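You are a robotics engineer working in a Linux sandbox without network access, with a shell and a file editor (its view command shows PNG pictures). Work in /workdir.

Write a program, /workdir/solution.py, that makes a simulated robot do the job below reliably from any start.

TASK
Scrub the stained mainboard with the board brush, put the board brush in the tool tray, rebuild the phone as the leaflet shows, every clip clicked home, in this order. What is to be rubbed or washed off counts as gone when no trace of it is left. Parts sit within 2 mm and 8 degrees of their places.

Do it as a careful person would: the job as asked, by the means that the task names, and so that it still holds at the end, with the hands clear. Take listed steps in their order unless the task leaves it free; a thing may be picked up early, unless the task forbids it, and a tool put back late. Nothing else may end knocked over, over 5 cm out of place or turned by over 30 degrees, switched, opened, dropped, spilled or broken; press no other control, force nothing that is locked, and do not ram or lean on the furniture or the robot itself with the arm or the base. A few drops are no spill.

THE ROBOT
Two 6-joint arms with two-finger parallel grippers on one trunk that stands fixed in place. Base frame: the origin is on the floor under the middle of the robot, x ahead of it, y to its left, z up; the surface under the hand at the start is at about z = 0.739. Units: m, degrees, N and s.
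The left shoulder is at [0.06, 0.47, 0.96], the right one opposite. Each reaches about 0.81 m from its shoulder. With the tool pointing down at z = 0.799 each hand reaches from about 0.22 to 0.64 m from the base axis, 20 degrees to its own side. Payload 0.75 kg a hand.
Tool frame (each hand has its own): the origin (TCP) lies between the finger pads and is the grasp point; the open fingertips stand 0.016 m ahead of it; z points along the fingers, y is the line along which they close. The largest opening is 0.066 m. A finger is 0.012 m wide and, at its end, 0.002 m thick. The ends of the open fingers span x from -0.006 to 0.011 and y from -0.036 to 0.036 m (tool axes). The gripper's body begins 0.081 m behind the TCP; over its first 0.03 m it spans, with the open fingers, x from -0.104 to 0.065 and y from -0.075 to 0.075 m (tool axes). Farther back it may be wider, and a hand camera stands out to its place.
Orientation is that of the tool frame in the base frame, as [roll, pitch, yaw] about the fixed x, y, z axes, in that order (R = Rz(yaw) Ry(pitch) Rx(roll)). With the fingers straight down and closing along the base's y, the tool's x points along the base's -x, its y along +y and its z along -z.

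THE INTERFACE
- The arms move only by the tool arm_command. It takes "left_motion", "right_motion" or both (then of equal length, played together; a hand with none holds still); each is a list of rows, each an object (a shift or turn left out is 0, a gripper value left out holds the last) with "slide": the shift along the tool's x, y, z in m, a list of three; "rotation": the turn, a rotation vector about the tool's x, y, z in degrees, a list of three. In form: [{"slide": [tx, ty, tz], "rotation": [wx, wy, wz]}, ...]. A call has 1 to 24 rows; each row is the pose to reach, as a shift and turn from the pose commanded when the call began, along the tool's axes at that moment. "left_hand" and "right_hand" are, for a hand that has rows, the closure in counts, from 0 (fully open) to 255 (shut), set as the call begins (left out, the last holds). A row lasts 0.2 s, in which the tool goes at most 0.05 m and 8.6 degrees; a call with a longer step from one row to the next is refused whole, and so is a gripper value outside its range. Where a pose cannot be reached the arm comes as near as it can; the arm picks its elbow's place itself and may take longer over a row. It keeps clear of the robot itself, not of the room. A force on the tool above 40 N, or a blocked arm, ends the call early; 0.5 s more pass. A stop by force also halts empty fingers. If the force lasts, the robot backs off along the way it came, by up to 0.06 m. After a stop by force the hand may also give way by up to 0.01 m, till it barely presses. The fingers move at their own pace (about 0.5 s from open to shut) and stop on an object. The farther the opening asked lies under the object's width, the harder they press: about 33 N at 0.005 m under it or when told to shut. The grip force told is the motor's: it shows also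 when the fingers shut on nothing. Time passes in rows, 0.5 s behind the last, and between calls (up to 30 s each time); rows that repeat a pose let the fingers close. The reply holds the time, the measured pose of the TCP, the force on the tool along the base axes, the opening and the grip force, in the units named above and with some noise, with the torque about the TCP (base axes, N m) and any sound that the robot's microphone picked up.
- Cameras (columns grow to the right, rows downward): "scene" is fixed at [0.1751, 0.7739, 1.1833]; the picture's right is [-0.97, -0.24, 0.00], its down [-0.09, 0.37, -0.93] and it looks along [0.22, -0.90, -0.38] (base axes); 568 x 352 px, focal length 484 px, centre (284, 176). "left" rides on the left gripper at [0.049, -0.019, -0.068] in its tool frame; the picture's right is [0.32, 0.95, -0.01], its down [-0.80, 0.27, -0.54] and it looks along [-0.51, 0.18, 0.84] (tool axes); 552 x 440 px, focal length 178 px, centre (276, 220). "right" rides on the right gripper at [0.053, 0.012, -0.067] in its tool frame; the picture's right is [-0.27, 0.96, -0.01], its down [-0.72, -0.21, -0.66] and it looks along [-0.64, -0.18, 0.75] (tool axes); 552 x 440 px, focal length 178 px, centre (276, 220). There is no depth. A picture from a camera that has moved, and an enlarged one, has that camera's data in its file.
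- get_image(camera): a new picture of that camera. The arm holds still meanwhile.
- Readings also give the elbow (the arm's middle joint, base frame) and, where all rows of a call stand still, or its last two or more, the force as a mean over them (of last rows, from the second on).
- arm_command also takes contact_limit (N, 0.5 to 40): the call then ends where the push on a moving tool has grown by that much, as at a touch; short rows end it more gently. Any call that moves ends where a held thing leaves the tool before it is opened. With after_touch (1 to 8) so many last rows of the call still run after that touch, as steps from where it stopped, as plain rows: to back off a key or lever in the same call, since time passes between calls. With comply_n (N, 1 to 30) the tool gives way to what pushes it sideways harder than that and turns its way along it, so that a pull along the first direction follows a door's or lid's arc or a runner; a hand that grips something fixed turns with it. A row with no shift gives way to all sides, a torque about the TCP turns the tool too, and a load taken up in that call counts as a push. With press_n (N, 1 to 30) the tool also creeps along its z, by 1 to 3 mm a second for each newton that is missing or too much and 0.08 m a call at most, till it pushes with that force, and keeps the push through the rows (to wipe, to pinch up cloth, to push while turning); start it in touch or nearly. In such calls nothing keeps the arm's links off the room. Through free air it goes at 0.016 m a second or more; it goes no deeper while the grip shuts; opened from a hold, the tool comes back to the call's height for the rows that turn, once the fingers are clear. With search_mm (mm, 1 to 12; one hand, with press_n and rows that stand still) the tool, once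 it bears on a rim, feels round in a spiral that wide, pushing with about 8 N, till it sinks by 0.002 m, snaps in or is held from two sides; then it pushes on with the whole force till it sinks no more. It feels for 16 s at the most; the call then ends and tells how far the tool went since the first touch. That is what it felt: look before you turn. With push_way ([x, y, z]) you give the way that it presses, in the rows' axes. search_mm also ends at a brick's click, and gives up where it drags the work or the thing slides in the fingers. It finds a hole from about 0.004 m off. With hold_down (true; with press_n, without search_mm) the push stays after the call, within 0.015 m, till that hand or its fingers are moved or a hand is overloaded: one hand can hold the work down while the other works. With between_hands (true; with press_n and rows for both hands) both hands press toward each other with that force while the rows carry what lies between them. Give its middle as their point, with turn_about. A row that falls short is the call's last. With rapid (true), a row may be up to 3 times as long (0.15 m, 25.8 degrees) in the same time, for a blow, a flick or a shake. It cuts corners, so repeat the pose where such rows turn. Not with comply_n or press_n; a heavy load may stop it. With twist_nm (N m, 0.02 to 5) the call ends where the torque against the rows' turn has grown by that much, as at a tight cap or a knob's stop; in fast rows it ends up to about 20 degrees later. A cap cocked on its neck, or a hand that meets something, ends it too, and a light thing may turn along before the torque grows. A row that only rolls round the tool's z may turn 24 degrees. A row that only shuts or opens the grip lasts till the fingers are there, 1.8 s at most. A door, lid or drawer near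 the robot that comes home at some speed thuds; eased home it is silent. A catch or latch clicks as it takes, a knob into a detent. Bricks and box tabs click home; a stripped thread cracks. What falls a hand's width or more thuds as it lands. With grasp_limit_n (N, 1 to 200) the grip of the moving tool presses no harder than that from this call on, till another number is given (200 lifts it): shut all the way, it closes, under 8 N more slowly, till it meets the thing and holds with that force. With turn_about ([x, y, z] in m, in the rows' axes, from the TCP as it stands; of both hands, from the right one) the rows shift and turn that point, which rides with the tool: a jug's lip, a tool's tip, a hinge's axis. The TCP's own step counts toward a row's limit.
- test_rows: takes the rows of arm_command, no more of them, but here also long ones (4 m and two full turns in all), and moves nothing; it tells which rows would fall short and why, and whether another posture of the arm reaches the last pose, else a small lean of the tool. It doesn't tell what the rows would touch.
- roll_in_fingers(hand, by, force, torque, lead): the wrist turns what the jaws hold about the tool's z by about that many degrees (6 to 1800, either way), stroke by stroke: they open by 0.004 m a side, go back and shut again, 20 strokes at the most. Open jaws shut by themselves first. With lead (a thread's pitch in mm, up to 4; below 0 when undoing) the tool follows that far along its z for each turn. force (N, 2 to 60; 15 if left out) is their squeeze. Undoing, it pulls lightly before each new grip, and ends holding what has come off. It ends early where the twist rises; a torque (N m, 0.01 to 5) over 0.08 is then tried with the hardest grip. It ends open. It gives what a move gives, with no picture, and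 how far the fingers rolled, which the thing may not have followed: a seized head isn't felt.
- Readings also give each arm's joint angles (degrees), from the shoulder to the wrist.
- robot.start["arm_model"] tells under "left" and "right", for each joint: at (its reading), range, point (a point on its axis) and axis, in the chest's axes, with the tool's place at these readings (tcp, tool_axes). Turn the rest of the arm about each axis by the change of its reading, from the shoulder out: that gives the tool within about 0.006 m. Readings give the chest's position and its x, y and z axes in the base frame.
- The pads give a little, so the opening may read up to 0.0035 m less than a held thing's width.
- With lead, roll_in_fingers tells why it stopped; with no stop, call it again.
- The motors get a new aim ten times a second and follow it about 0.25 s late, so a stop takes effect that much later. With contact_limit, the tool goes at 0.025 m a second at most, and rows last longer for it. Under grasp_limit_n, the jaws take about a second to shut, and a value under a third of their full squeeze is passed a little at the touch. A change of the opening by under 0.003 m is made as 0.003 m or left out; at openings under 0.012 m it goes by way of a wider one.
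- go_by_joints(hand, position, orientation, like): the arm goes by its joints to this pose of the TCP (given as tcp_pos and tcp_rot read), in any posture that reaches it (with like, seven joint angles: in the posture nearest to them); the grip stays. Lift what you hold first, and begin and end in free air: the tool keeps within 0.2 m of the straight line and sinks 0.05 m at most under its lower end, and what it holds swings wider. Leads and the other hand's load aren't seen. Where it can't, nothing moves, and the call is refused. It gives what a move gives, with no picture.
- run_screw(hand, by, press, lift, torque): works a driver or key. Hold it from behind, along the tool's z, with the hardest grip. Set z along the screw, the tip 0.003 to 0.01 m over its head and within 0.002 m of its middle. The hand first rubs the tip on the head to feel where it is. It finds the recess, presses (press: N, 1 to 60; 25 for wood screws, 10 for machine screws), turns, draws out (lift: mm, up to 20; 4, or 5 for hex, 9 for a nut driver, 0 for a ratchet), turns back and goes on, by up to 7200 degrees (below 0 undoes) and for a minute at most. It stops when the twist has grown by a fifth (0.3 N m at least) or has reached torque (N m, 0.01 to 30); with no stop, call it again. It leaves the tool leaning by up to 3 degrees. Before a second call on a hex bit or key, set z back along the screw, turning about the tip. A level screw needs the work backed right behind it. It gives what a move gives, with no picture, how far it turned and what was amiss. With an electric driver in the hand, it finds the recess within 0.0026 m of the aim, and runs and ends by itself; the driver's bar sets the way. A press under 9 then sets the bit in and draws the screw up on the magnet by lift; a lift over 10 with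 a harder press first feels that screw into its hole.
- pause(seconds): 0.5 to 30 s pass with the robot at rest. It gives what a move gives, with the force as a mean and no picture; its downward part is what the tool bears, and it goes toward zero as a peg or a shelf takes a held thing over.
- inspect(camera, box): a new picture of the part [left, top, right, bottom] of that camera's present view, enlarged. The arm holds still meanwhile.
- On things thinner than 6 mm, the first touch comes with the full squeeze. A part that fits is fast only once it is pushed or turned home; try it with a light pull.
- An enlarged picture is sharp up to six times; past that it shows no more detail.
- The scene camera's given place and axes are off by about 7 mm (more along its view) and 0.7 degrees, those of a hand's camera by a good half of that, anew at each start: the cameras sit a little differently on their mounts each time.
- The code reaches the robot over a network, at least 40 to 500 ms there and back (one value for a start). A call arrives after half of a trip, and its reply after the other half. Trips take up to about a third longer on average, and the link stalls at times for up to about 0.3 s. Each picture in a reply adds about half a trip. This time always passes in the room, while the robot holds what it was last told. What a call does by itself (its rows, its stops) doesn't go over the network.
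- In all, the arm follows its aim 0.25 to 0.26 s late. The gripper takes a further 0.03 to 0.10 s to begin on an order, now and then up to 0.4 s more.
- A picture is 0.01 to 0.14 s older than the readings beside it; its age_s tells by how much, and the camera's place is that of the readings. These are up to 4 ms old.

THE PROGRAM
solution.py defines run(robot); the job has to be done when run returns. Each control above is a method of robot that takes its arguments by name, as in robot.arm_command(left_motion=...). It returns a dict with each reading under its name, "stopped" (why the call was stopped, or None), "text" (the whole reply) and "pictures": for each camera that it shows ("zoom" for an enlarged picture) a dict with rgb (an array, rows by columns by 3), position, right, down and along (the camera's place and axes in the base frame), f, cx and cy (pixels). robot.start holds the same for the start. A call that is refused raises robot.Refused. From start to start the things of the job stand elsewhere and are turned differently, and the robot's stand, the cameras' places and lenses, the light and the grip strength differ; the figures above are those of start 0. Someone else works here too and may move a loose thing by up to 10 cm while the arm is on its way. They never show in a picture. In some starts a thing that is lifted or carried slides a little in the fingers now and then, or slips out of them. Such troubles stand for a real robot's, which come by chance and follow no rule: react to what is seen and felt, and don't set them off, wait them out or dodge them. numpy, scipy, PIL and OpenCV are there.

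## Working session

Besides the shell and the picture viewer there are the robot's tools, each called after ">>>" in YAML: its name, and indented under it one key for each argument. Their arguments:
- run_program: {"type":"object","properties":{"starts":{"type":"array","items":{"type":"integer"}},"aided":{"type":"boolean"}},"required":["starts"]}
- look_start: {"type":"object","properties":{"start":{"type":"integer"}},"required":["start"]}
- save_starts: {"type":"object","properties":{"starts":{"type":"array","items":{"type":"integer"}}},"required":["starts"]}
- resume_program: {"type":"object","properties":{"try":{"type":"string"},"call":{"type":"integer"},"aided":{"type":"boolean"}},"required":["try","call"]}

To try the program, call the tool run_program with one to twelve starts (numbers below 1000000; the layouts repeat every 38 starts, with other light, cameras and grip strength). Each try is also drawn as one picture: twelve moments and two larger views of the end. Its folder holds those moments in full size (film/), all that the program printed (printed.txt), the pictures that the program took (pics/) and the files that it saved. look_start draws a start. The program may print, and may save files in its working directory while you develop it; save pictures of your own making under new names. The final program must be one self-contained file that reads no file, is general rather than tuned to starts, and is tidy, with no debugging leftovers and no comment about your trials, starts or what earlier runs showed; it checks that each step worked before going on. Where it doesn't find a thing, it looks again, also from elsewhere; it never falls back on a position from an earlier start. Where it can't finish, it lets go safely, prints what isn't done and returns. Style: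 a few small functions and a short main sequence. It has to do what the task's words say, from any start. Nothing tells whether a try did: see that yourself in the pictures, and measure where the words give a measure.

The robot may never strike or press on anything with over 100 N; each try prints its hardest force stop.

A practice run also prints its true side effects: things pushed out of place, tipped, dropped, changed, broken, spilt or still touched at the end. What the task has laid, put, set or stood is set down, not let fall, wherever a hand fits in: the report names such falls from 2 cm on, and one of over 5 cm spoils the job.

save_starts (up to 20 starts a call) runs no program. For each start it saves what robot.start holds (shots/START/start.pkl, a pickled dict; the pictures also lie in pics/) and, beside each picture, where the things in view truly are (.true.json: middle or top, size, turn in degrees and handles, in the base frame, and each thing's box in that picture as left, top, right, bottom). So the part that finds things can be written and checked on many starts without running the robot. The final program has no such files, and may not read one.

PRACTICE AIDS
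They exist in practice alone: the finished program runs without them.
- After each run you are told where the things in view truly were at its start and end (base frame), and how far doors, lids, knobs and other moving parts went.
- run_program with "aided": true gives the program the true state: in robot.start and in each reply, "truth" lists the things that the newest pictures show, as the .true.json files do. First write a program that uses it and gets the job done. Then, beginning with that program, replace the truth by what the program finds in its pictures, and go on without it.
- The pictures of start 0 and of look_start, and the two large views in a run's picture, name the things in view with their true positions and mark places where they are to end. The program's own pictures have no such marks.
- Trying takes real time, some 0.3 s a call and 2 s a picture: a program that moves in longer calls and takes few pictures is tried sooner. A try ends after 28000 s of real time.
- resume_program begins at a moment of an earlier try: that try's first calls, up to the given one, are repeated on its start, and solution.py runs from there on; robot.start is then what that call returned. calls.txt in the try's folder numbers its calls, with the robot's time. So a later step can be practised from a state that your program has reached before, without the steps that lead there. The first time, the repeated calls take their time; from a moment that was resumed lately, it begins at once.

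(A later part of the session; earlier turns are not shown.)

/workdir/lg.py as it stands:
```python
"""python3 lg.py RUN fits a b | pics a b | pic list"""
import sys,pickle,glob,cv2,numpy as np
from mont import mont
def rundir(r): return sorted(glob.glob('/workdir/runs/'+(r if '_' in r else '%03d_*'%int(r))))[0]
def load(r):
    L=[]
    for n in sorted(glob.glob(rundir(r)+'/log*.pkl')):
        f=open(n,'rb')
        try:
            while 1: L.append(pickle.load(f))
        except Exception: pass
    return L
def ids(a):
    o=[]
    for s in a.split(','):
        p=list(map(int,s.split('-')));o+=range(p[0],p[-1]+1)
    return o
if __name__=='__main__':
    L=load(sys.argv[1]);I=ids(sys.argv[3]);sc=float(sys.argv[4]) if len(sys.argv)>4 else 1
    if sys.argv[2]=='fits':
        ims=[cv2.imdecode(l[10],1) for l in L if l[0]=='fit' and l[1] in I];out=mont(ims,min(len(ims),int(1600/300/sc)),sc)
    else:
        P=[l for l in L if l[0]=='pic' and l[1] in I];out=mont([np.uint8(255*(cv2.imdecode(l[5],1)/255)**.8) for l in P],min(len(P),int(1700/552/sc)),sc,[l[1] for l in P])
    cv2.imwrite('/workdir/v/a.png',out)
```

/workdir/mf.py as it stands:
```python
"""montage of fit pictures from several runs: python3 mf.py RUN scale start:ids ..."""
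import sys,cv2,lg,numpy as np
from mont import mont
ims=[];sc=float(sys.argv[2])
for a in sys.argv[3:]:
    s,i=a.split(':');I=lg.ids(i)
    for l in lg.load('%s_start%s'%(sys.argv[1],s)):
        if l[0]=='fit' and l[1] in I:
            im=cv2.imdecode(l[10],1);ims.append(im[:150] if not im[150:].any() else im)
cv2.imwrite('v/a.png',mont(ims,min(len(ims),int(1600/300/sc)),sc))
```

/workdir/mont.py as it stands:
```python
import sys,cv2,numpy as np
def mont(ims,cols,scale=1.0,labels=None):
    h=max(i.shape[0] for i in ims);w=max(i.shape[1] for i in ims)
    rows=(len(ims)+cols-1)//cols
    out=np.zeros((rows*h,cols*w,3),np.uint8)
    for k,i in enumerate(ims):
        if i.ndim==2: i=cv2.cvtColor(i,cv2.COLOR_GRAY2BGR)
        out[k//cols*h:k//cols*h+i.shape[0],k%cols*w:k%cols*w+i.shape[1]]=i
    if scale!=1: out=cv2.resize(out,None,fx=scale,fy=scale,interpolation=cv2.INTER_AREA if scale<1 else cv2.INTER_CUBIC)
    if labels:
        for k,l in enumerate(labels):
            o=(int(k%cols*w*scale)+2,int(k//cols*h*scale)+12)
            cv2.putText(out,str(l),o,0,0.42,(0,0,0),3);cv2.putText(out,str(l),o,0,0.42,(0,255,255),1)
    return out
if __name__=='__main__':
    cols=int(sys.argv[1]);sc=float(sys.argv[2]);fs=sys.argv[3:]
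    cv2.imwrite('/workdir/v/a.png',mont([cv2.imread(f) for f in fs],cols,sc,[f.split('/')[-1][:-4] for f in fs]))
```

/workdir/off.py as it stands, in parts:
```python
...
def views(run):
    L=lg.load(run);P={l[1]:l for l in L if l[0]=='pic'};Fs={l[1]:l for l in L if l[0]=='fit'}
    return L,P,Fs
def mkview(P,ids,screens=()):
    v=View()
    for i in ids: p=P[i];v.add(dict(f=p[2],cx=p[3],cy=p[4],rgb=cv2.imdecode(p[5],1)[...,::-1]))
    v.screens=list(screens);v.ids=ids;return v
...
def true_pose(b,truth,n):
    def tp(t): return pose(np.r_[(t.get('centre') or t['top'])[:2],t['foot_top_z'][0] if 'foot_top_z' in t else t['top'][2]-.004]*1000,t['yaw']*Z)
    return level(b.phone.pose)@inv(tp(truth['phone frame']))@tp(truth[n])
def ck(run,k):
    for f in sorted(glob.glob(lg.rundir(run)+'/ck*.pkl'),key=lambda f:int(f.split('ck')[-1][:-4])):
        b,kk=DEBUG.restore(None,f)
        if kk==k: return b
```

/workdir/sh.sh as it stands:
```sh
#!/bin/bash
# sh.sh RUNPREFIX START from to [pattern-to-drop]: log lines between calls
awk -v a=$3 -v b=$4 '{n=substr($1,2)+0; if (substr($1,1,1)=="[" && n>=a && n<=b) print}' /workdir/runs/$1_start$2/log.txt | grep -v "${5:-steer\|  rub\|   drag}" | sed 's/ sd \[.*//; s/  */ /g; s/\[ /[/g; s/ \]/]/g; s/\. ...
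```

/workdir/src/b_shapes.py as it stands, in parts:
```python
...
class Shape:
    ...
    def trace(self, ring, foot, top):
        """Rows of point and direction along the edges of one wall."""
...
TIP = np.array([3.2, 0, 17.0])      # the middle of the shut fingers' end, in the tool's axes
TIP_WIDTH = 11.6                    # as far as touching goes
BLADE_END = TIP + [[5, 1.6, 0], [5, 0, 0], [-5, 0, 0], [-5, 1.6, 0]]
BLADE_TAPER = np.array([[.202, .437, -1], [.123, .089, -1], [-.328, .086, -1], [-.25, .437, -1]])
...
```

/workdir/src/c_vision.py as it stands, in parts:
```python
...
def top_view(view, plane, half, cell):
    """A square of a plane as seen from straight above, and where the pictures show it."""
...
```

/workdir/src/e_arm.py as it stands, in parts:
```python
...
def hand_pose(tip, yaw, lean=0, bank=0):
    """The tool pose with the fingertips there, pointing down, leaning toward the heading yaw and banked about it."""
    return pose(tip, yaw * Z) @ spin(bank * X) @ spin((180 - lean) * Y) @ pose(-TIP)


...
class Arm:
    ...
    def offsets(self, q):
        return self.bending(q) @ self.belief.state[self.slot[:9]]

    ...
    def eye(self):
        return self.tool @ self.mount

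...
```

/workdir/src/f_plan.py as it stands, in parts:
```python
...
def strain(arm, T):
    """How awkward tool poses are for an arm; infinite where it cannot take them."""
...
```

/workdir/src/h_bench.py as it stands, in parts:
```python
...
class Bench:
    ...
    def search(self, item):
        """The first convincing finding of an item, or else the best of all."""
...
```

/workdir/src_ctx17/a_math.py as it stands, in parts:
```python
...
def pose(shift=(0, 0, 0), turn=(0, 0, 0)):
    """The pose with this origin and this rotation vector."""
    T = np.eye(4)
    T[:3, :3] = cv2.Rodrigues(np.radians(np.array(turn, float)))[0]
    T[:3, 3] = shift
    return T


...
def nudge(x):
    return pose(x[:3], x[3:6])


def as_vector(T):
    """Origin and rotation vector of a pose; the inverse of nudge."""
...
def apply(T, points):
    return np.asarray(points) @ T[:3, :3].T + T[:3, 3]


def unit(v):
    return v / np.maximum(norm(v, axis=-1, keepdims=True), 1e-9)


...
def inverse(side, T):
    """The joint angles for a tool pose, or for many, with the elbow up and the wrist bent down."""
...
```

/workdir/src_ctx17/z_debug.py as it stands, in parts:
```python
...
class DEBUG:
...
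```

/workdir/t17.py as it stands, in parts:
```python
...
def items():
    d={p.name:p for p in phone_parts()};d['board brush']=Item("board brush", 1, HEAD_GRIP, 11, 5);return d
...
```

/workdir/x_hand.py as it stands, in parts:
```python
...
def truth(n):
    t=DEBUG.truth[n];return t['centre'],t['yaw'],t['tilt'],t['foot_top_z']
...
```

```bash
cd /workdir && W=135 ./sh.sh 047 337 2621 2700 "  rub\|   drag\|CHANGES\|phone frame"; timeout 100 python3 -u mf.py 047 1.3 337:366,372,379,384,385,386,388,397; sed -n 140,207p src/b_shapes.py | grep -v "^    " | cut -c1-200
```

```text
[2621] INSPECT 372 link ribbon h78 score 1.42 like 2 [349.3 30 0.8] off 0 tilt 1 yaw 93 true [348 26.] 0 93.0
[2621] plan link ribbon left direct [-87 25 0.] [-76 25 -0.] 6 cost 2.1
[2632] fit 373 l link ribbon q 0.74 s 1.2 [-2.12 1.08 0.13 -0.01 0.04 0.05]
[2635] fit 374 l link ribbon q 0.66 s 1.4 [-1.39 0.06 -0.03 0.02 0.07 0.07]
[2639] fit 375 l link ribbon q 0.64 s 1.6 [-1.22 0.27 0.46 -0.01 -0.01 0.04]
[2640] steer 1 from [0.14 0.68 -1 0.16 -0.07 -0.04] to [0.34 0.07 -0.87 -0.05 -0.11 -0.02] q [51 41 92 29 31 -61.]
[2642] FEEL link ribbon 0.39 lean 25 left [-2.8 2.9 11.6]
[2644] fit 376 l link ribbon q 0.61 s 1.1 [-1.11 0.22 -0.09 0 -0.01 0.01]
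[2644] before [-0.68 0.61 0.29 -0.13 -0.22 -0.12] low 0.03 [-6.1 7.2 6.1]
[2645] SHUT link ribbon 5.1 of 6.0
[2647] fit 377 l link ribbon held q 0.64 s 1.4 [-0.09 0.19 0.39 -0.22 -0.75 0.52]
[2648] rose 17.6
[2650] load 0.70 0.72
[2650] fit 378 l link ribbon held q 0.70 s 0.4 [0.15 0.04 0.09 0.07 0.05 -0.05]
[2651] TEXT ['stopped in row 7 (left hand): the held thing left the tool; the commanded pose is now the measured one']
[2651] TROUBLE stopped in row 7 (left hand): the held thing left the tool; the commanded pose is now the measured one
[2660] INSPECT 379 link ribbon h78 score 1.47 like 2 [378.1 22.1 0.8] off 13 tilt 2 yaw 94 true [346 29.] 0 93.0
[2660] plan link ribbon left direct [-86 25 0.] [-76 25 -0.] 6 cost 2.1
[2668] fit 380 l link ribbon q 0.71 s 1.1 [-2 0.67 -1.36 -0.05 0.08 0.05]
[2671] fit 381 l link ribbon q 0.56 s 0.8 [-0.23 -0.13 0.5 0.06 0.09 0.04]
[2675] fit 382 l link ribbon q 0.55 s 1.3 [-0.16 -0.01 1.03 -0.04 -0.01 0.13]
[2676] steer 1 from [0.4 0.87 -1.61 -0.03 -0.11 0.1] to [1.15 0.11 -1.13 -0.22 -0.38 -0.02] q [50 44 85 26 35 -59.]
[2678] FEEL link ribbon 0.94 lean 24 left [-2.4 4.1 12.7]
[2680] fit 383 l link ribbon q 0.52 s 0.6 [-0.45 0.2 -0.06 -0 -0.04 0.04]
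[2680] before [0.43 -0.25 -0.23 0.07 0.54 -0.19] low 0.03 [-2.9 3.7 5.7]
[2681] SHUT link ribbon 5.1 of 6.0
[2682] fit 384 l link ribbon held q 0.58 s 1.1 [0.08 0.39 0.39 -0.08 -0.32 0.19]
[2683] rose 17.6
[2685] load 0.64 0.67
[2685] fit 385 l link ribbon held q 0.64 s 0.6 [0.15 0 0.16 -0.05 0.1 0.04]
[2698] load 0.81 0.84
[2698] fit 388 l link ribbon held q 0.81 s 1.1 [0.71 0.19 0.69 0 0.04 -0.08]
[2700] steer 2 from [1.14 -0.6 -3.42 0.14 -0.04 0.08] to [-0.09 -0.29 0.17 0.2 0.3 -0.12] q [40 62 44 17 56 -46.]




# --------------------------------------------------------------- the phone
# Each part's axes are those of the phone once it is in: x from the cameras to the charging port.

BLACK, DARK, GREY, PLATE, TRAY_WHITE, WHITE = 25, 48, 130, 170, 215, 245
TEAL, GREEN, BLUE = (35, 85, 105), (40, 110, 65), (55, 90, 170)
GOLD, ORANGE, COPPER = (190, 160, 60), (210, 125, 55), (170, 115, 55)
FLOOR = 3.4         # the inside of the frame, over the top of the jig
JIG, POST, TRAY = 20.0, 13.0, 4.0   # heights over the table

JIG_TOP = [(box(193.3, 109.3, radius=1), None, -0.1, 70)] + [prism for corner in rect(-1, 1, -1, 1) for prism in (

FRAME = (


def camera(width, body, barrel, height, lens, colour):


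def capped(outline, height, colour, cap, cap_colour):


PRISMS = {
```

View /workdir/v/a.png

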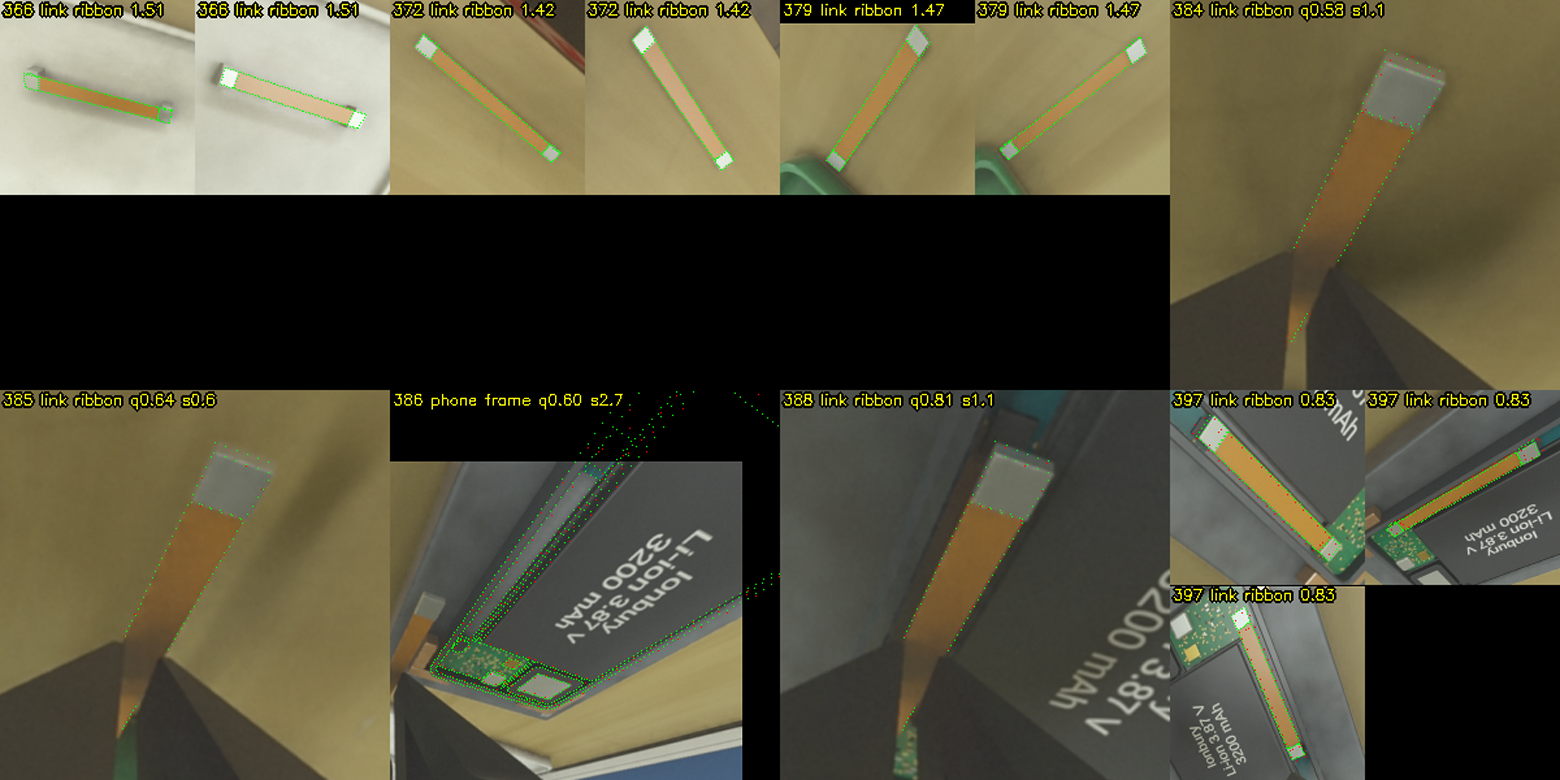

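```bash
cd /workdir && cat > t81.py <<'E'
from off import *
from mont import mont
L,P,F=views('047_start337');ims=[]
for f in (375,376,377,378,382,383,384,385):
    l=F[f];T=l[5]@nudge(l[7]);p=P[l[3][-1]];im=cv2.imdecode(p[5],1)
    C=min((apply(T,[x,0,1]) for x in(-29,29)),key=lambda c:c[1]/c[2]);u=C[:2]/C[2]*p[2]+[p[3],p[4]];h=7*p[2]/C[2]
    k=380/(2*h);out=cv2.warpAffine(im,np.c_[np.eye(2)*k,-(u-h)*k],(380,380),flags=cv2.INTER_CUBIC)
    out=np.uint8((out*(220/np.percentile(out,98))).clip(0,255)).copy();cv2.putText(out,'%d %.1fpx/mm'%(f,p[2]/C[2]),(2,14),0,.5,(0,0,255));ims.append(out)
cv2.imwrite('v/a.png',mont(ims,4,1))
E
timeout 100 python3 -u t81.py
```

```text
(no output)
```

View /workdir/v/a.png

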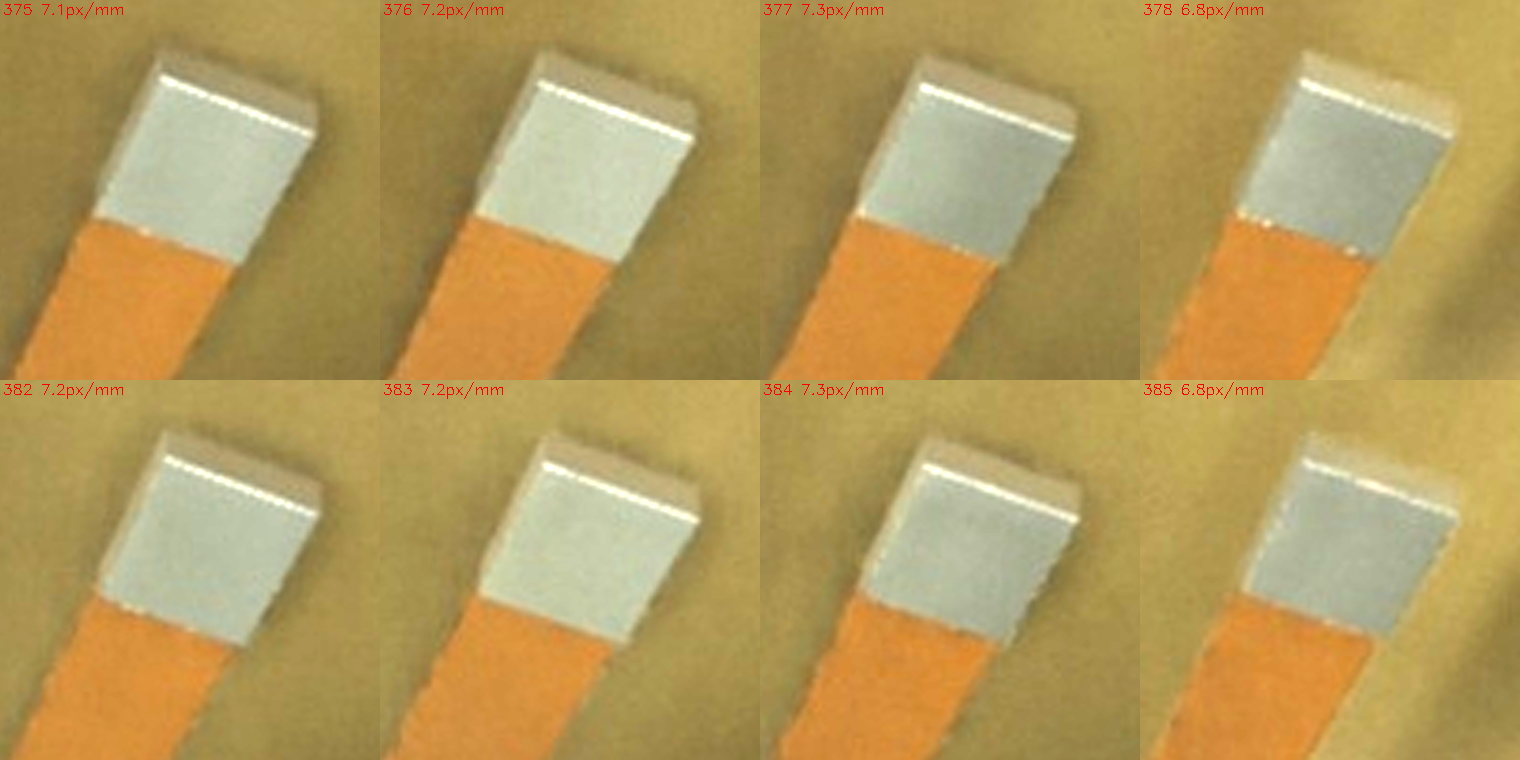

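```bash
cd /workdir && cat t79.py; timeout 120 python3 -u t79.py 047 | cut -c1-170
```

```text
"""drops: where they land in the phone's axes"""
import sys,glob,re,numpy as np
n=0
for run in sorted(glob.glob('runs/'+sys.argv[1]+'*')):
    if '046_start19' in run: continue
    t=open(run+'/log.txt').read().split('\n');n+=1
    ph=[l for l in t if '] cal ' in l]
    if not ph: continue
    p=np.array(re.findall(r'\[([^\[\]]*)\]',ph[-1])[-1].split(),float);c,s=np.cos(np.radians(p[5])),np.sin(np.radians(p[5]))
    for i,l in enumerate(t):
        if 'TROUBLE stopped' in l and 'held thing left' in l:
            sh=[x for x in t[:i] if '] SHUT' in x][-1];name=re.search(r'SHUT (.*?) [\d.]+ of',sh)[1]
            tm=lambda x:int(re.match(r'\[\d+ (\d+)s',x)[1]);prev=[x for x in t[:i] if re.match(r'\[\d+ \d+s\]\s+(load|rose|hover|steer|rub|stains|fit \d+ . phone)',x)][-1].split(']')[1].split()
            nx=[x for x in t[i:] if 'INSPECT' in x or 'MISFIT' in x or 'CHECKPOINT' in x];m=re.search(r'true \[(.*?)\] (\d+)',nx[0]) if nx else None
            ck=[x for x in t[i:] if 'CHECKPOINT' in x or 'FAILED' in x]
            w=''
            if m: d=np.array(m[1].split(),float)-p[:2];w='%4.0f %4.0f t%s'%(c*d[0]+s*d[1],-s*d[0]+c*d[1],m[2])
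            print(run[5:8],run[14:],name[:10].ljust(10),'%3ds'%(tm(l)-tm(sh)),(prev[0] if prev[0]!='fit' else 'phone').ljust(6),w or 'seat','->',('%ds'%(tm(ck[0])-tm(l))+' FAILED'*('FAILED' in ck[0])) if ck else 'never')
print(n)
047 304 earpiece     9s load    -42  122 t90 -> 344s
047 304 flat batte   9s load     65  -88 t15 -> 370s
047 304 flat batte   3s steer    66  -89 t15 -> 303s
047 308 back cover   3s steer    34 -124 t0 -> 47s FAILED
047 308 back cover   4s steer  seat -> 0s FAILED
047 309 board brus  67s rub    -205  237 t19 -> 885s FAILED
047 309 stained ma   3s steer  -216  235 t4 -> 897s
047 309 stained ma   2s steer  -231  230 t4 -> 562s
047 309 stained ma   3s steer  -237  225 t4 -> 386s
047 309 stained ma  12s rose   -235   75 t13 -> 286s
047 311 board brus   6s load   -305   24 t0 -> 1645s
047 311 board brus   6s load   -305   24 t0 -> 1451s
047 311 board brus  84s rub    -304   24 t0 -> 1313s
047 311 selfie cam   9s load   -103  -24 t141 -> 2090s FAILED
047 316 main camer  34s load   seat -> 404s
047 324 flat batte   7s rose     46 -104 t8 -> 249s
047 333 board shie   7s rose    173   -1 t23 -> 292s
047 333 board shie  19s load   seat -> 109s
047 337 wide camer  11s load   -168    6 t0 -> 257s
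047 337 charging b  18s load   seat -> 602s
047 337 flat batte   6s load   -103 -149 t0 -> 291s
047 337 flat batte   9s load    -48 -100 t14 -> 237s
047 337 flat batte  77s hover  seat -> 41s
047 337 link ribbo   7s load    -31 -196 t0 -> 1371s FAILED
047 337 fingerprin   5s load    -33    3 t0 -> 161s
12
```

```bash
cd /workdir && sed -n '/^JIG_TOP/,/^def camera/p' src/b_shapes.py; ls runs/047_start311/film | head -20
```

```text
JIG_TOP = [(box(193.3, 109.3, radius=1), None, -0.1, 70)] + [prism for corner in rect(-1, 1, -1, 1) for prism in (
    (disc(5.9, 89, 47) * corner, None, 0.9, PLATE),
    (polygon(61, 36, 77, 36, 77, 20, 82, 20, 82, 41, 61, 41) * corner, -0.1, 6.5, COPPER))]

FRAME = (
    [(box(147, 65, radius=3.5), None, FLOOR, GREY), ([box(152, 70, radius=6), box(147, 65, radius=3.5)], None, 8.8, DARK),
     (rect(-52, -32, -22, 6), None, FLOOR + .02, ORANGE),
     (rect(-20, 46, -19, -9), None, FLOOR + .02, WHITE), (rect(-20, 46, 17, 27), None, FLOOR + .02, WHITE)]
    + [([box(length + 2, width + 2, x, y), box(length, width, x, y)], FLOOR, FLOOR + 1.8, 35)
       for length, width, x, y in ((14, 14, -63.5, 22), (12, 12, -48, 22), (9, 9, -67, 6.5),
                                   (8.5, 15, -67, -8), (11, 11, -67, -24))]
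    + [(rect(*rib), FLOOR, FLOOR + 2.4, 35)
       for rib in ((-60.3, -59.3, -32.5, 12.8), (-25.55, -24.55, -25, 32.5), (51, 52, -25, 32.5),
                   (-25, 51, -25, -24), (52, 73.5, 3.5, 4.5))])


def camera(width, body, barrel, height, lens, colour):
00_0s.png
01_100s.png
02_210s.png
03_498s.png
04_855s.png
05_1304s.png
06_1782s.png
07_2440s.png
08_3008s.png
09_3737s.png
10_4387s.png
11_5133s.png
```

```bash
cd /workdir && cat > t82.py <<'E'
import sys;sys.argv=['',sys.argv[1]]
from t80 import *
C=collections.defaultdict(collections.Counter)
for r in R:
    if r['stage'] in('carry','hover') and r['nth']<5: C[r['name']]['n']+=1;C[r['name']][r['out']]+=1
for k,c in C.items(): print(k,{a:b for a,b in c.items() if a not in('ok','laid',None)})
C=collections.defaultdict(collections.Counter)
for r in R:
    if r['stage'] in('carry','hover') and r['nth']<5: C[r['run']]['n']+=1;C[r['run']]['d']+='left the' in str(r['out'])
print(' '.join('%d/%d'%(c['d'],c['n']) for c in C.values()))
E
timeout 100 python3 -u t82.py 042,043,044,046,047
```

```text
board brush {'n': 113, 'the stain does not come off ': 1, 'the X gives way in the finge': 2, 'the held thing left the tool': 2, 'the X sits askew in the fing': 1}
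selfie camera {'n': 61, 'the X has swung round in the': 4, 'the held thing left the tool': 4}
coin motor {'n': 44, 'the X has swung round in the': 5, 'the X does not come away fre': 1}
earpiece {'n': 44, 'the held thing left the tool': 2}
wide camera {'n': 79, 'the X has swung round in the': 2, 'the X sits askew in the fing': 3, 'the X does not come away fre': 1, 'the held thing left the tool': 1}
main camera {'n': 47, 'the held thing left the tool': 1}
stained mainboard {'n': 56, 'the held thing left the tool': 1, 'the X does not come away fre': 3}
loudspeaker {'n': 70, 'the held thing left the tool': 1, 'the phone frame is not where': 1}
charging board {'n': 67, 'the held thing left the tool': 3, 'the phone frame is not where': 5}
flat battery {'n': 50, 'the X does not come away fre': 1, 'the held thing left the tool': 6}
link ribbon {'n': 35, 'the held thing left the tool': 1}
board shield {'n': 65, 'the held thing left the tool': 13, 'the phone frame is not where': 1}
fingerprint sensor {'n': 41, 'the held thing left the tool': 2, 'the X has swung round in the': 1}
back cover {'n': 44, 'the held thing left the tool': 2}
camera bezel {'n': 42}
0/2 0/2 0/4 0/2 0/2 0/2 0/2 0/2 0/2 0/3 0/2 0/2 1/20 1/24 0/21 0/20 0/21 0/26 4/24 4/24 0/20 1/21 0/23 1/30 0/21 1/22 0/3 1/28 0/22 1/24 2/21 1/20 1/27 0/23 3/24 1/22 0/15 0/25 2/26 0/28 0/23 3/10 0/18 1/25 1/19 0/23 0/20 2/31 7/32 0/5
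```

View /workdir/runs/047_start311/film/07_2440s.png

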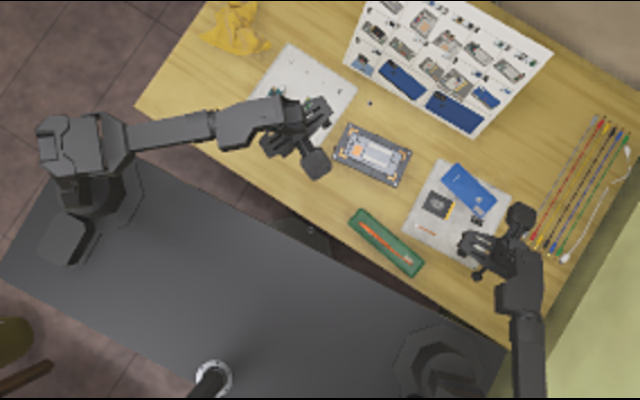

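```bash
cd /workdir && cat > t83.py <<'E'
from off import *
from mont import mont
L,P,F=views('047_start311');ims=[]
for f in (247,248):
    ids=F[f][3][-1];im=cv2.imdecode(P[ids[0]][5],1);ims.append(cv2.resize(np.uint8(255*(im/255)**.7),(400,320)))
for f in (255,):
    ids=F[f][3];im=cv2.imdecode(P[ids[0]][5],1);ims.append(cv2.resize(np.uint8(255*(im/255)**.7),(400,320)))
del L,P,F
L,P,F=views('047_start340');b=ck('047_start340',3);T=true_pose(b,DEBUG.truth,'wide camera');print(T[:3,3],b.belief.table,DEBUG.truth['wide camera'])
for l in [l for l in L if l[0]=='scan'][:42]:
    v=mkview(P,l[2],l[3]);im,sh=top_view(v,inv(l[4])@pose(T[:3,3]+5*Z),60,0.375)
    if sh[120:200,120:200].all() and abs(apply(inv(l[5]),T[:3,3])[:2]).max()<l[6]+20:
        out=np.zeros((320,400,3),np.uint8);out[:,:320]=np.uint8((im[...,::-1]-12).clip(0,255));cv2.putText(out,str(l[1]),(325,20),0,.5,(0,255,255));ims.append(out)
cv2.imwrite('v/a.png',mont(ims[:8],4,1))
E
timeout 200 python3 -u t83.py
```

```text
[375.66 446.66 752.48] 743.0170743589762 {'name': 'wide camera', 'centre': [0.374, 0.448, 0.757], 'size': [0.011, 0.011, 0.006], 'yaw': 52.0, 'tilt': 0, 'foot_top_z': [0.754, 0.761]}
```

View /workdir/v/a.png

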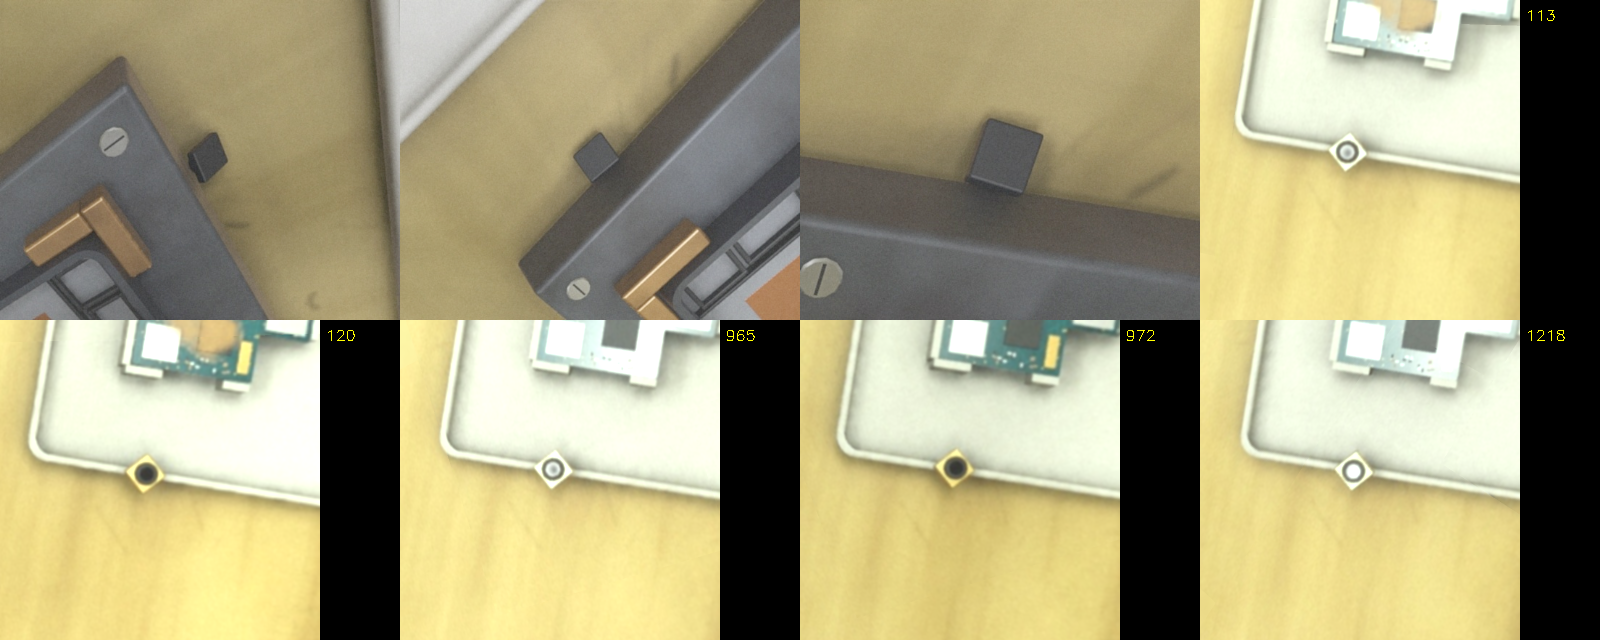

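```bash
cd /workdir && grep -E "fit (195|196|197|198|199|200|203|243|244|245|254|255|256|257) " runs/047_start311/log.txt | sed 's/  */ /g; s/ camera//' | cut -c1-170; grep -E "fit (137|138|139|140) " runs/047_start316/log.txt | sed 's/  */ /g' | cut -c1-170;  grep -E "fit (444|445|446) " runs/047_start308/log.txt | sed 's/  */ /g' | cut -c1-170; W=170 ./sh.sh 047 311 1870 2011 "INSPECT\|fit \|CHANGES"
```

```text
[1600 2057s] fit 195 pic 601 l selfie q 0.69 s 0.3 [-0.74 -0.71 -0.93 0.09 0.03 -0.02] sd [4.97 5.96 5.46 0.59 0.62 2.08]
[1603 2060s] fit 196 pic 602 l selfie q 0.60 s 0.4 [ 0.46 -0.92 -0.52 0.11 -0.07 -0.33] sd [4.55 5.68 5.24 0.58 0.61 1.04]
[1607 2064s] fit 197 pic 603 l selfie q 0.69 s 0.4 [ 0.12 -0.52 -0.03 0.13 -0.11 -0.19] sd [4.12 5.99 4.5 0.58 0.59 0.8 ]
[1617 2074s] fit 198 pic 604 l selfie q 0.67 s 0.4 [ 0.07 -0.91 -0.64 0.11 -0.12 -0.14] sd [4.09 6.04 4.1 0.57 0.58 0.75]
[1623 2080s] fit 199 pic 605 l selfie held q 0.69 s 1.0 [ 0.36 -1.17 -1.02 0.04 -0.33 -0.34] sd [1.23 4.02 2.49 1. 1. 1.5 ]
[1626 2083s] fit 200 pic 606 l selfie held q 0.76 s 0.5 [ 0.45 -1.53 -0.95 0.12 -0.18 -0.2 ] sd [1.14 3.98 2.5 0.99 0.84 1.31]
[1639 2098s] fit 203 pic 612 l selfie held q 0.67 s 2.7 [ 1.05 -4.03 -1.53 28.58 0.66 -0.14] sd [ 1.29 5.08 3.99 12.03 3.1 3.23]
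[1870 2556s] fit 243 pic 697 l selfie q 0.70 s 0.6 [-0.5 0.73 3.47 -0.7 0.6 0.2 ] sd [2.32 2.4 6.92 3.02 3.01 2.02]
[1873 2559s] fit 244 pic 698 l selfie q 0.74 s 0.5 [-0.28 -0.04 -1.04 0.04 0.18 -0.21] sd [2.18 2.37 6.18 2.9 2.83 0.88]
[1877 2565s] fit 245 pic 699 l selfie q 0.55 s 1.1 [-0.48 0.13 0.14 0.26 -0.18 0.7 ] sd [1.32 1.61 5.5 2.05 1.93 0.71]
[1986 2758s] fit 254 pic 728 l selfie q 0.70 s 0.6 [-0.71 0.34 3.91 0.24 -0.58 -0.23] sd [2.84 2.58 6.69 3.01 3.02 2.02]
[1989 2761s] fit 255 pic 729 l selfie q 0.69 s 1.9 [ 3.6 -4.13 11.43 0.07 0.2 -0.21] sd [2.44 2.55 6.39 2.74 2.77 1.14]
[1993 2766s] fit 256 pic 730 l selfie q 0.72 s 0.2 [ 0.19 0.06 0.59 0.18 -0.33 0.01] sd [1.85 1.64 5.57 2.34 2.35 0.82]
[2010 2781s] fit 257 pic 731 l selfie q 0.62 s 0.2 [ 0.23 0. 0.91 -0.1 -0.18 0.03] sd [1.77 1.58 5.44 2.26 2.24 0.65]
[1132 2082s] fit 137 pic 435 l earpiece q 0.66 s 0.7 [-1.39 -1.49 -0.53 0.01 0. 0.75] sd [2.52 3.58 2.48 0.22 0.25 2.01]
[1136 2088s] fit 138 pic 436 l earpiece q 0.63 s 1.6 [ 0.91 -1.09 -0.04 0.11 -0.04 -0.69] sd [1.78 3.37 1.98 0.22 0.25 0.55]
[1140 2096s] fit 139 pic 437 l earpiece q 0.70 s 1.0 [-0.17 -0.37 0.3 0.01 -0.01 -0.4 ] sd [1.31 3.49 1.29 0.19 0.25 0.45]
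[1147 2107s] fit 140 pic 438 l earpiece q 0.70 s 0.6 [-0.17 -0.49 -0.09 0. 0.01 -0.24] sd [1.31 3.42 0.95 0.18 0.24 0.39]
[2840 3904s] fit 444 pic 929 r back cover q 0.82 s 2.6 [-0. 1.96 -1.15 -0.4 -0.54 -0.27] sd [2.43 2.46 2.12 0.28 0.31 2.02]
[2844 3908s] fit 445 pic 931 r back cover q 0.85 s 3.8 [ 1.03 0.5 -0.68 -0.29 -0.48 -0.03] sd [1.53 1.56 1.07 0.18 0.19 0.15]
[2848 3913s] fit 446 pic 932 r back cover q 0.78 s 1.5 [ 0.65 0.18 -0.51 -0.04 -0.16 0.26] sd [1.55 1.6 1.03 0.15 0.2 0.24]
[1892] steer 15 from [3.64 -2.9 -1.76 -0.24 -1.14 -0.49] to [1.91 -5.13 1.4 2.09 0.43 -0.61] q [47 60 46 10 66 -49.]
[1915] steer 20 from [1.79 -5.71 -5.9 2.1 0.69 -0.83] to [2.14 -5.97 -6.06 1.83 0.43 -0.65] q [47 60 47 9 66 -49.]
[1915] TROUBLE the fingers do not get round the selfie
[1938] plan selfie left STOP [87 -10 0.] [-56 -35 0.] 7.85 cost 18.3
[1954] TROUBLE the selfie is not where it was
[1978] plan selfie left STOP [-93 10 0.] [-63 40 0.] 7.85 cost 18.2
[2008] steer 15 from [5.77 0.47 0.47 0.17 -1.61 -0.16] to [3.38 -2.66 2.6 1.78 0.43 -0.32] q [47 60 48 9 66 -49.]
[2011] TEXT ['stopped in row 1 (left hand): the force on the tool passed its limit at 40 N (the readings are from after the stop); the commanded pose is now the measured 
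[2011] TROUBLE stopped in row 1 (left hand): the force on the tool passed its limit at 40 N (the readings are from after the stop); the commanded pose is now the measured
```

```bash
cd /workdir && cp -r src src_ctx18 && cat > t84.py <<'E'
from off import *
b=ck('047_start316',4);a=b.arms[0];print(b.belief.table,as_vector(b.phone.pose),a.offsets(np.array([0,62,45,0,45,0])))
for z in (1,5,14,28):
  out=[]
  for lean in (0,10,20,25,30,35,40,45,50,55,60):
    D=np.arange(500,850,2.);T=np.array([hand_pose([60+d*np.cos(-.5),470+d*np.sin(-.5),b.belief.table+z],np.degrees(-.5),lean) for d in D])
    s=strain(a,T);ok=np.isfinite(s);q=inverse('left',T[ok][-1]) if ok.any() else 0*T[0,0]
    out.append('%d:%d/%d(%d,%d)'%(lean,D[ok].max(initial=0),D[s<(lean/40)**2+1.5].max(initial=0),q[1],q[2]))
  print(z,*out)
print(BLADE_END,BLADE_TAPER,TIP,TIP_WIDTH)
E
timeout 100 python3 -u t84.py; sed -n '/^class Fingers/,/^# ----/p' src/b_shapes.py; grep -n -A14 "def clearance" src/b_shapes.py
```

```text
736.7915759601451 [575.98 -45.74 757.27  -0.06   0.01 -82.89] [ 1.26  0.42 -0.09 -3.53 -1.61  0.86]
1 0:594/586(69,30) 10:632/622(70,30) 20:666/658(69,32) 25:682/674(69,34) 30:698/690(70,34) 35:710/704(69,37) 40:722/716(70,39) 45:732/724(70,41) 50:738/0(69,45) 55:0/0(0,0) 60:0/0(0,0)
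5 0:594/586(69,30) 10:632/624(69,30) 20:668/658(70,30) 25:684/676(70,32) 30:698/690(69,34) 35:712/704(70,36) 40:724/716(70,38) 45:732/726(69,41) 50:740/0(70,44) 55:0/0(0,0) 60:0/0(0,0)
14 0:596/586(69,28) 10:634/624(70,27) 20:668/660(69,30) 25:686/676(70,30) 30:700/692(69,33) 35:714/706(69,34) 40:726/720(69,37) 45:736/730(69,39) 50:744/736(70,42) 55:0/0(0,0) 60:0/0(0,0)
28 0:598/586(69,24) 10:634/624(68,27) 20:670/660(69,28) 25:688/678(70,28) 30:702/694(69,31) 35:718/710(70,31) 40:730/722(70,34) 45:740/734(69,37) 50:750/742(70,38) 55:0/0(0,0) 60:0/0(0,0)
[[ 8.2  1.6 17. ]
 [ 8.2  0.  17. ]
 [-1.8  0.  17. ]
 [-1.8  1.6 17. ]] [[ 0.2   0.44 -1.  ]
 [ 0.12  0.09 -1.  ]
 [-0.33  0.09 -1.  ]
 [-0.25  0.44 -1.  ]] [ 3.2  0.  17. ] 11.6
class Fingers:
    """The outline of the two finger blades at one opening."""
    step, radius = 1.0, np.inf

    def __init__(self, opening):
        self.opening = opening

    def blades(self, length):
        corners = np.r_[BLADE_END, BLADE_END + length * BLADE_TAPER] + self.opening / 2 * Y
        return [corners, corners * [1, -1, 1]]

    def outline(self):
        """Points all round the ends of the blades."""
        rims = np.array([blade[4:] for length in range(0, 12) for blade in self.blades(length)])
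        return np.linspace(rims, np.roll(rims, 1, 1), 6).reshape(-1, 3)

    def edges(self, eye):
        points, ways = [], []
        for corners in self.blades(16):
            for a, b in corners[[[0, 4], [0, 1], [1, 5], [1, 2], [2, 6]]]:
                side = (corners - eye) @ unit(np.cross(a - eye, b - a))
                if side.min() > -0.05 or side.max() < 0.05:
                    for along in np.arange(0.8, norm(b - a) - 0.6, self.step):
                        points.append(a + along * unit(b - a))
                        ways.append(-np.sign(side.sum()) * unit(b - a))
        return np.array(points), np.array(ways), np.ones((len(points), 3))


# --------------------------------------------------------------- the phone
79:    def clearance(self, points, margin):
80-        """How far the lowest of these points is above the shape, were they this far off to any side."""
81-        tops = np.max([self.tops[self.label(points[..., :2] + shift)] for shift in disc(2 * margin)[::4]], 0)
82-        return (points[..., 2] - tops).min(-1)
83-
84-    def corners(self, least=5):
85-        low, high = np.minimum(self.low, -least), np.maximum(self.high, least)
86-        return np.c_[rect(low[0], high[0], low[1], high[1]), np.zeros(4)]
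87-
88-    def cast(self, eye, points):
89-        """For the rays through these points: the prism hit, whether on its side, and how far before the point."""
90-        axis = np.argmax(abs(eye) * [1, 1, max(2, self.radius / 4)])
91-        levels = np.arange(self.low[axis] - 0.25, self.high[axis] + 0.5, 0.25)
92-        levels = np.union1d(levels, self.tops[1:] if axis == 2 else [])[::-1 if eye[axis] > 0 else 1]
93-        rays, rows = unit(points - eye), np.arange(len(points))
```

```bash
cd /workdir && cat > t85.py <<'E'
"""across-ray residuals of the views before a pick"""
from off import *
import re
rows=[]
for d in sorted(glob.glob('runs/%s_*'%sys.argv[1])):
    F={l[1]:l for l in lg.load(d[5:]) if l[0]=='fit' and l[13] is False};seq=None
    for l in open(d+'/log.txt'):
        if '] plan ' in l: seq=[]
        m=re.match(r'\[\d+ \d+s\]\s+fit (\d+)',l)
        if m and seq is not None and int(m[1]) in F and 'phone' not in l:
            f=F[int(m[1])];T,S,mv=f[5],f[6],f[7];ray=unit(inv(T)[:3,3]);Pm=np.eye(3)-np.outer(ray,ray)
            seq.append((norm(Pm@mv[:3]),np.sqrt(np.trace(Pm@S[:3,:3]@Pm)/2)))
        m=re.search(r'SHUT (.*?) ([\d.]+) of ([\d.]+)',l)
        if m and seq and len(seq)==4 and 'brush' not in l: rows.append((d[-3:],m[1],abs(float(m[2])+.7-float(m[3]))<1.5,np.array(seq)));seq=None
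for small in (1,0):
    A=np.array([r[3] for r in rows if (r[1].split()[0] in('selfie','coin','earpiece','wide','main','fingerprint'))==small])
    print(len(A),'median',np.median(A[...,0],0),'p90',np.percentile(A[...,0],90,0),'sd',np.median(A[...,1],0))
for r in rows:
    if r[3][3,0]>.7 and r[1].split()[0] in('selfie','coin','earpiece','wide','main','fingerprint'): print(r[:3],r[3][:,0])
E
timeout 200 python3 -u t85.py 047
```

```text
101 median [0.67 0.49 0.41 0.32] p90 [1.46 1.12 0.81 0.71] sd [2.28 1.45 1.26 1.18]
159 median [0.66 0.55 0.49 0.57] p90 [2.12 1.6  1.51 1.61] sd [2.16 1.23 1.19 1.12]
('304', 'wide camera', True) [0.82 0.39 0.46 0.89]
('311', 'coin motor', True) [1.42 1.38 1.39 0.71]
('314', 'wide camera', True) [1.75 1.33 1.32 1.25]
('316', 'wide camera', True) [1.46 1.67 1.48 1.28]
('316', 'wide camera', True) [0.92 0.65 0.75 0.84]
('316', 'wide camera', True) [1.9  0.98 1.4  1.39]
('330', 'selfie camera', True) [1.13 0.9  0.81 0.71]
('330', 'coin motor', True) [1.76 1.32 1.35 0.71]
('330', 'main camera', True) [0.36 0.24 0.39 0.93]
('333', 'earpiece', True) [2.41 0.97 0.74 0.91]
('333', 'wide camera', True) [2.35 2.21 1.14 1.04]
```

```bash
cd /workdir && for r in 046 047; do for d in runs/${r}_*; do grep -B2 "swung round" $d/log.txt | grep -v "TROUBLE\|^--" | sed "s/^/${d: -3} /; s/ sd \[.*//; s/  */ /g" | cut -c1-130; done; done; timeout 100 python3 -u mf.py 047 1 311:200,203 $(for s in 316 333; do echo $s:$(grep "held q\|swung round" runs/047_start$s/log.txt | grep -B2 "swung" | grep -o "fit [0-9]*" | cut -c5- | paste -sd,); done)
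```

```text
283 [681 1082s] load 0.12 0.52
283 [681 1082s] fit 90 pic 254 l coin motor held q 0.52 s 2.7 [-0.15 2.9 1.64 30.31 2.59 -0.07]
311 [1639 2098s] load 0.46 0.67
311 [1639 2098s] fit 203 pic 612 l selfie camera held q 0.67 s 2.7 [ 1.05 -4.03 -1.53 28.58 0.66 -0.14]
316 [3355 5991s] fit 446 pic 1163 l fingerprint sensor held q 0.65 s 1.4 [ 1.02 5.79 2.25 9.9 -2.35 0.14]
316 [3355 5991s] fit 447 pic 1163 l phone frame q 0.43 s 2.0 [ 0.67 0.23 -0.03 0.05 0.02 -0.05]
333 [700 967s] fit 90 pic 257 l coin motor held q 0.69 s 1.6 [ 5.88 0.71 -1.87 -1.24 10.51 0.06]
333 [700 967s] fit 91 pic 257 l phone frame q 0.50 s 1.3 [-0.01 0.63 -0.28 -0.01 0.05 0.02]
333 [1391 1886s] fit 184 pic 447 r wide camera held q 0.48 s 1.5 [ -0.53 -2.57 -2.09 -11.41 0.72 -0.12]
333 [1391 1886s] fit 185 pic 447 r phone frame q 0.61 s 2.0 [-0.16 -0. 0.06 -0.03 -0.13 -0.07]
```

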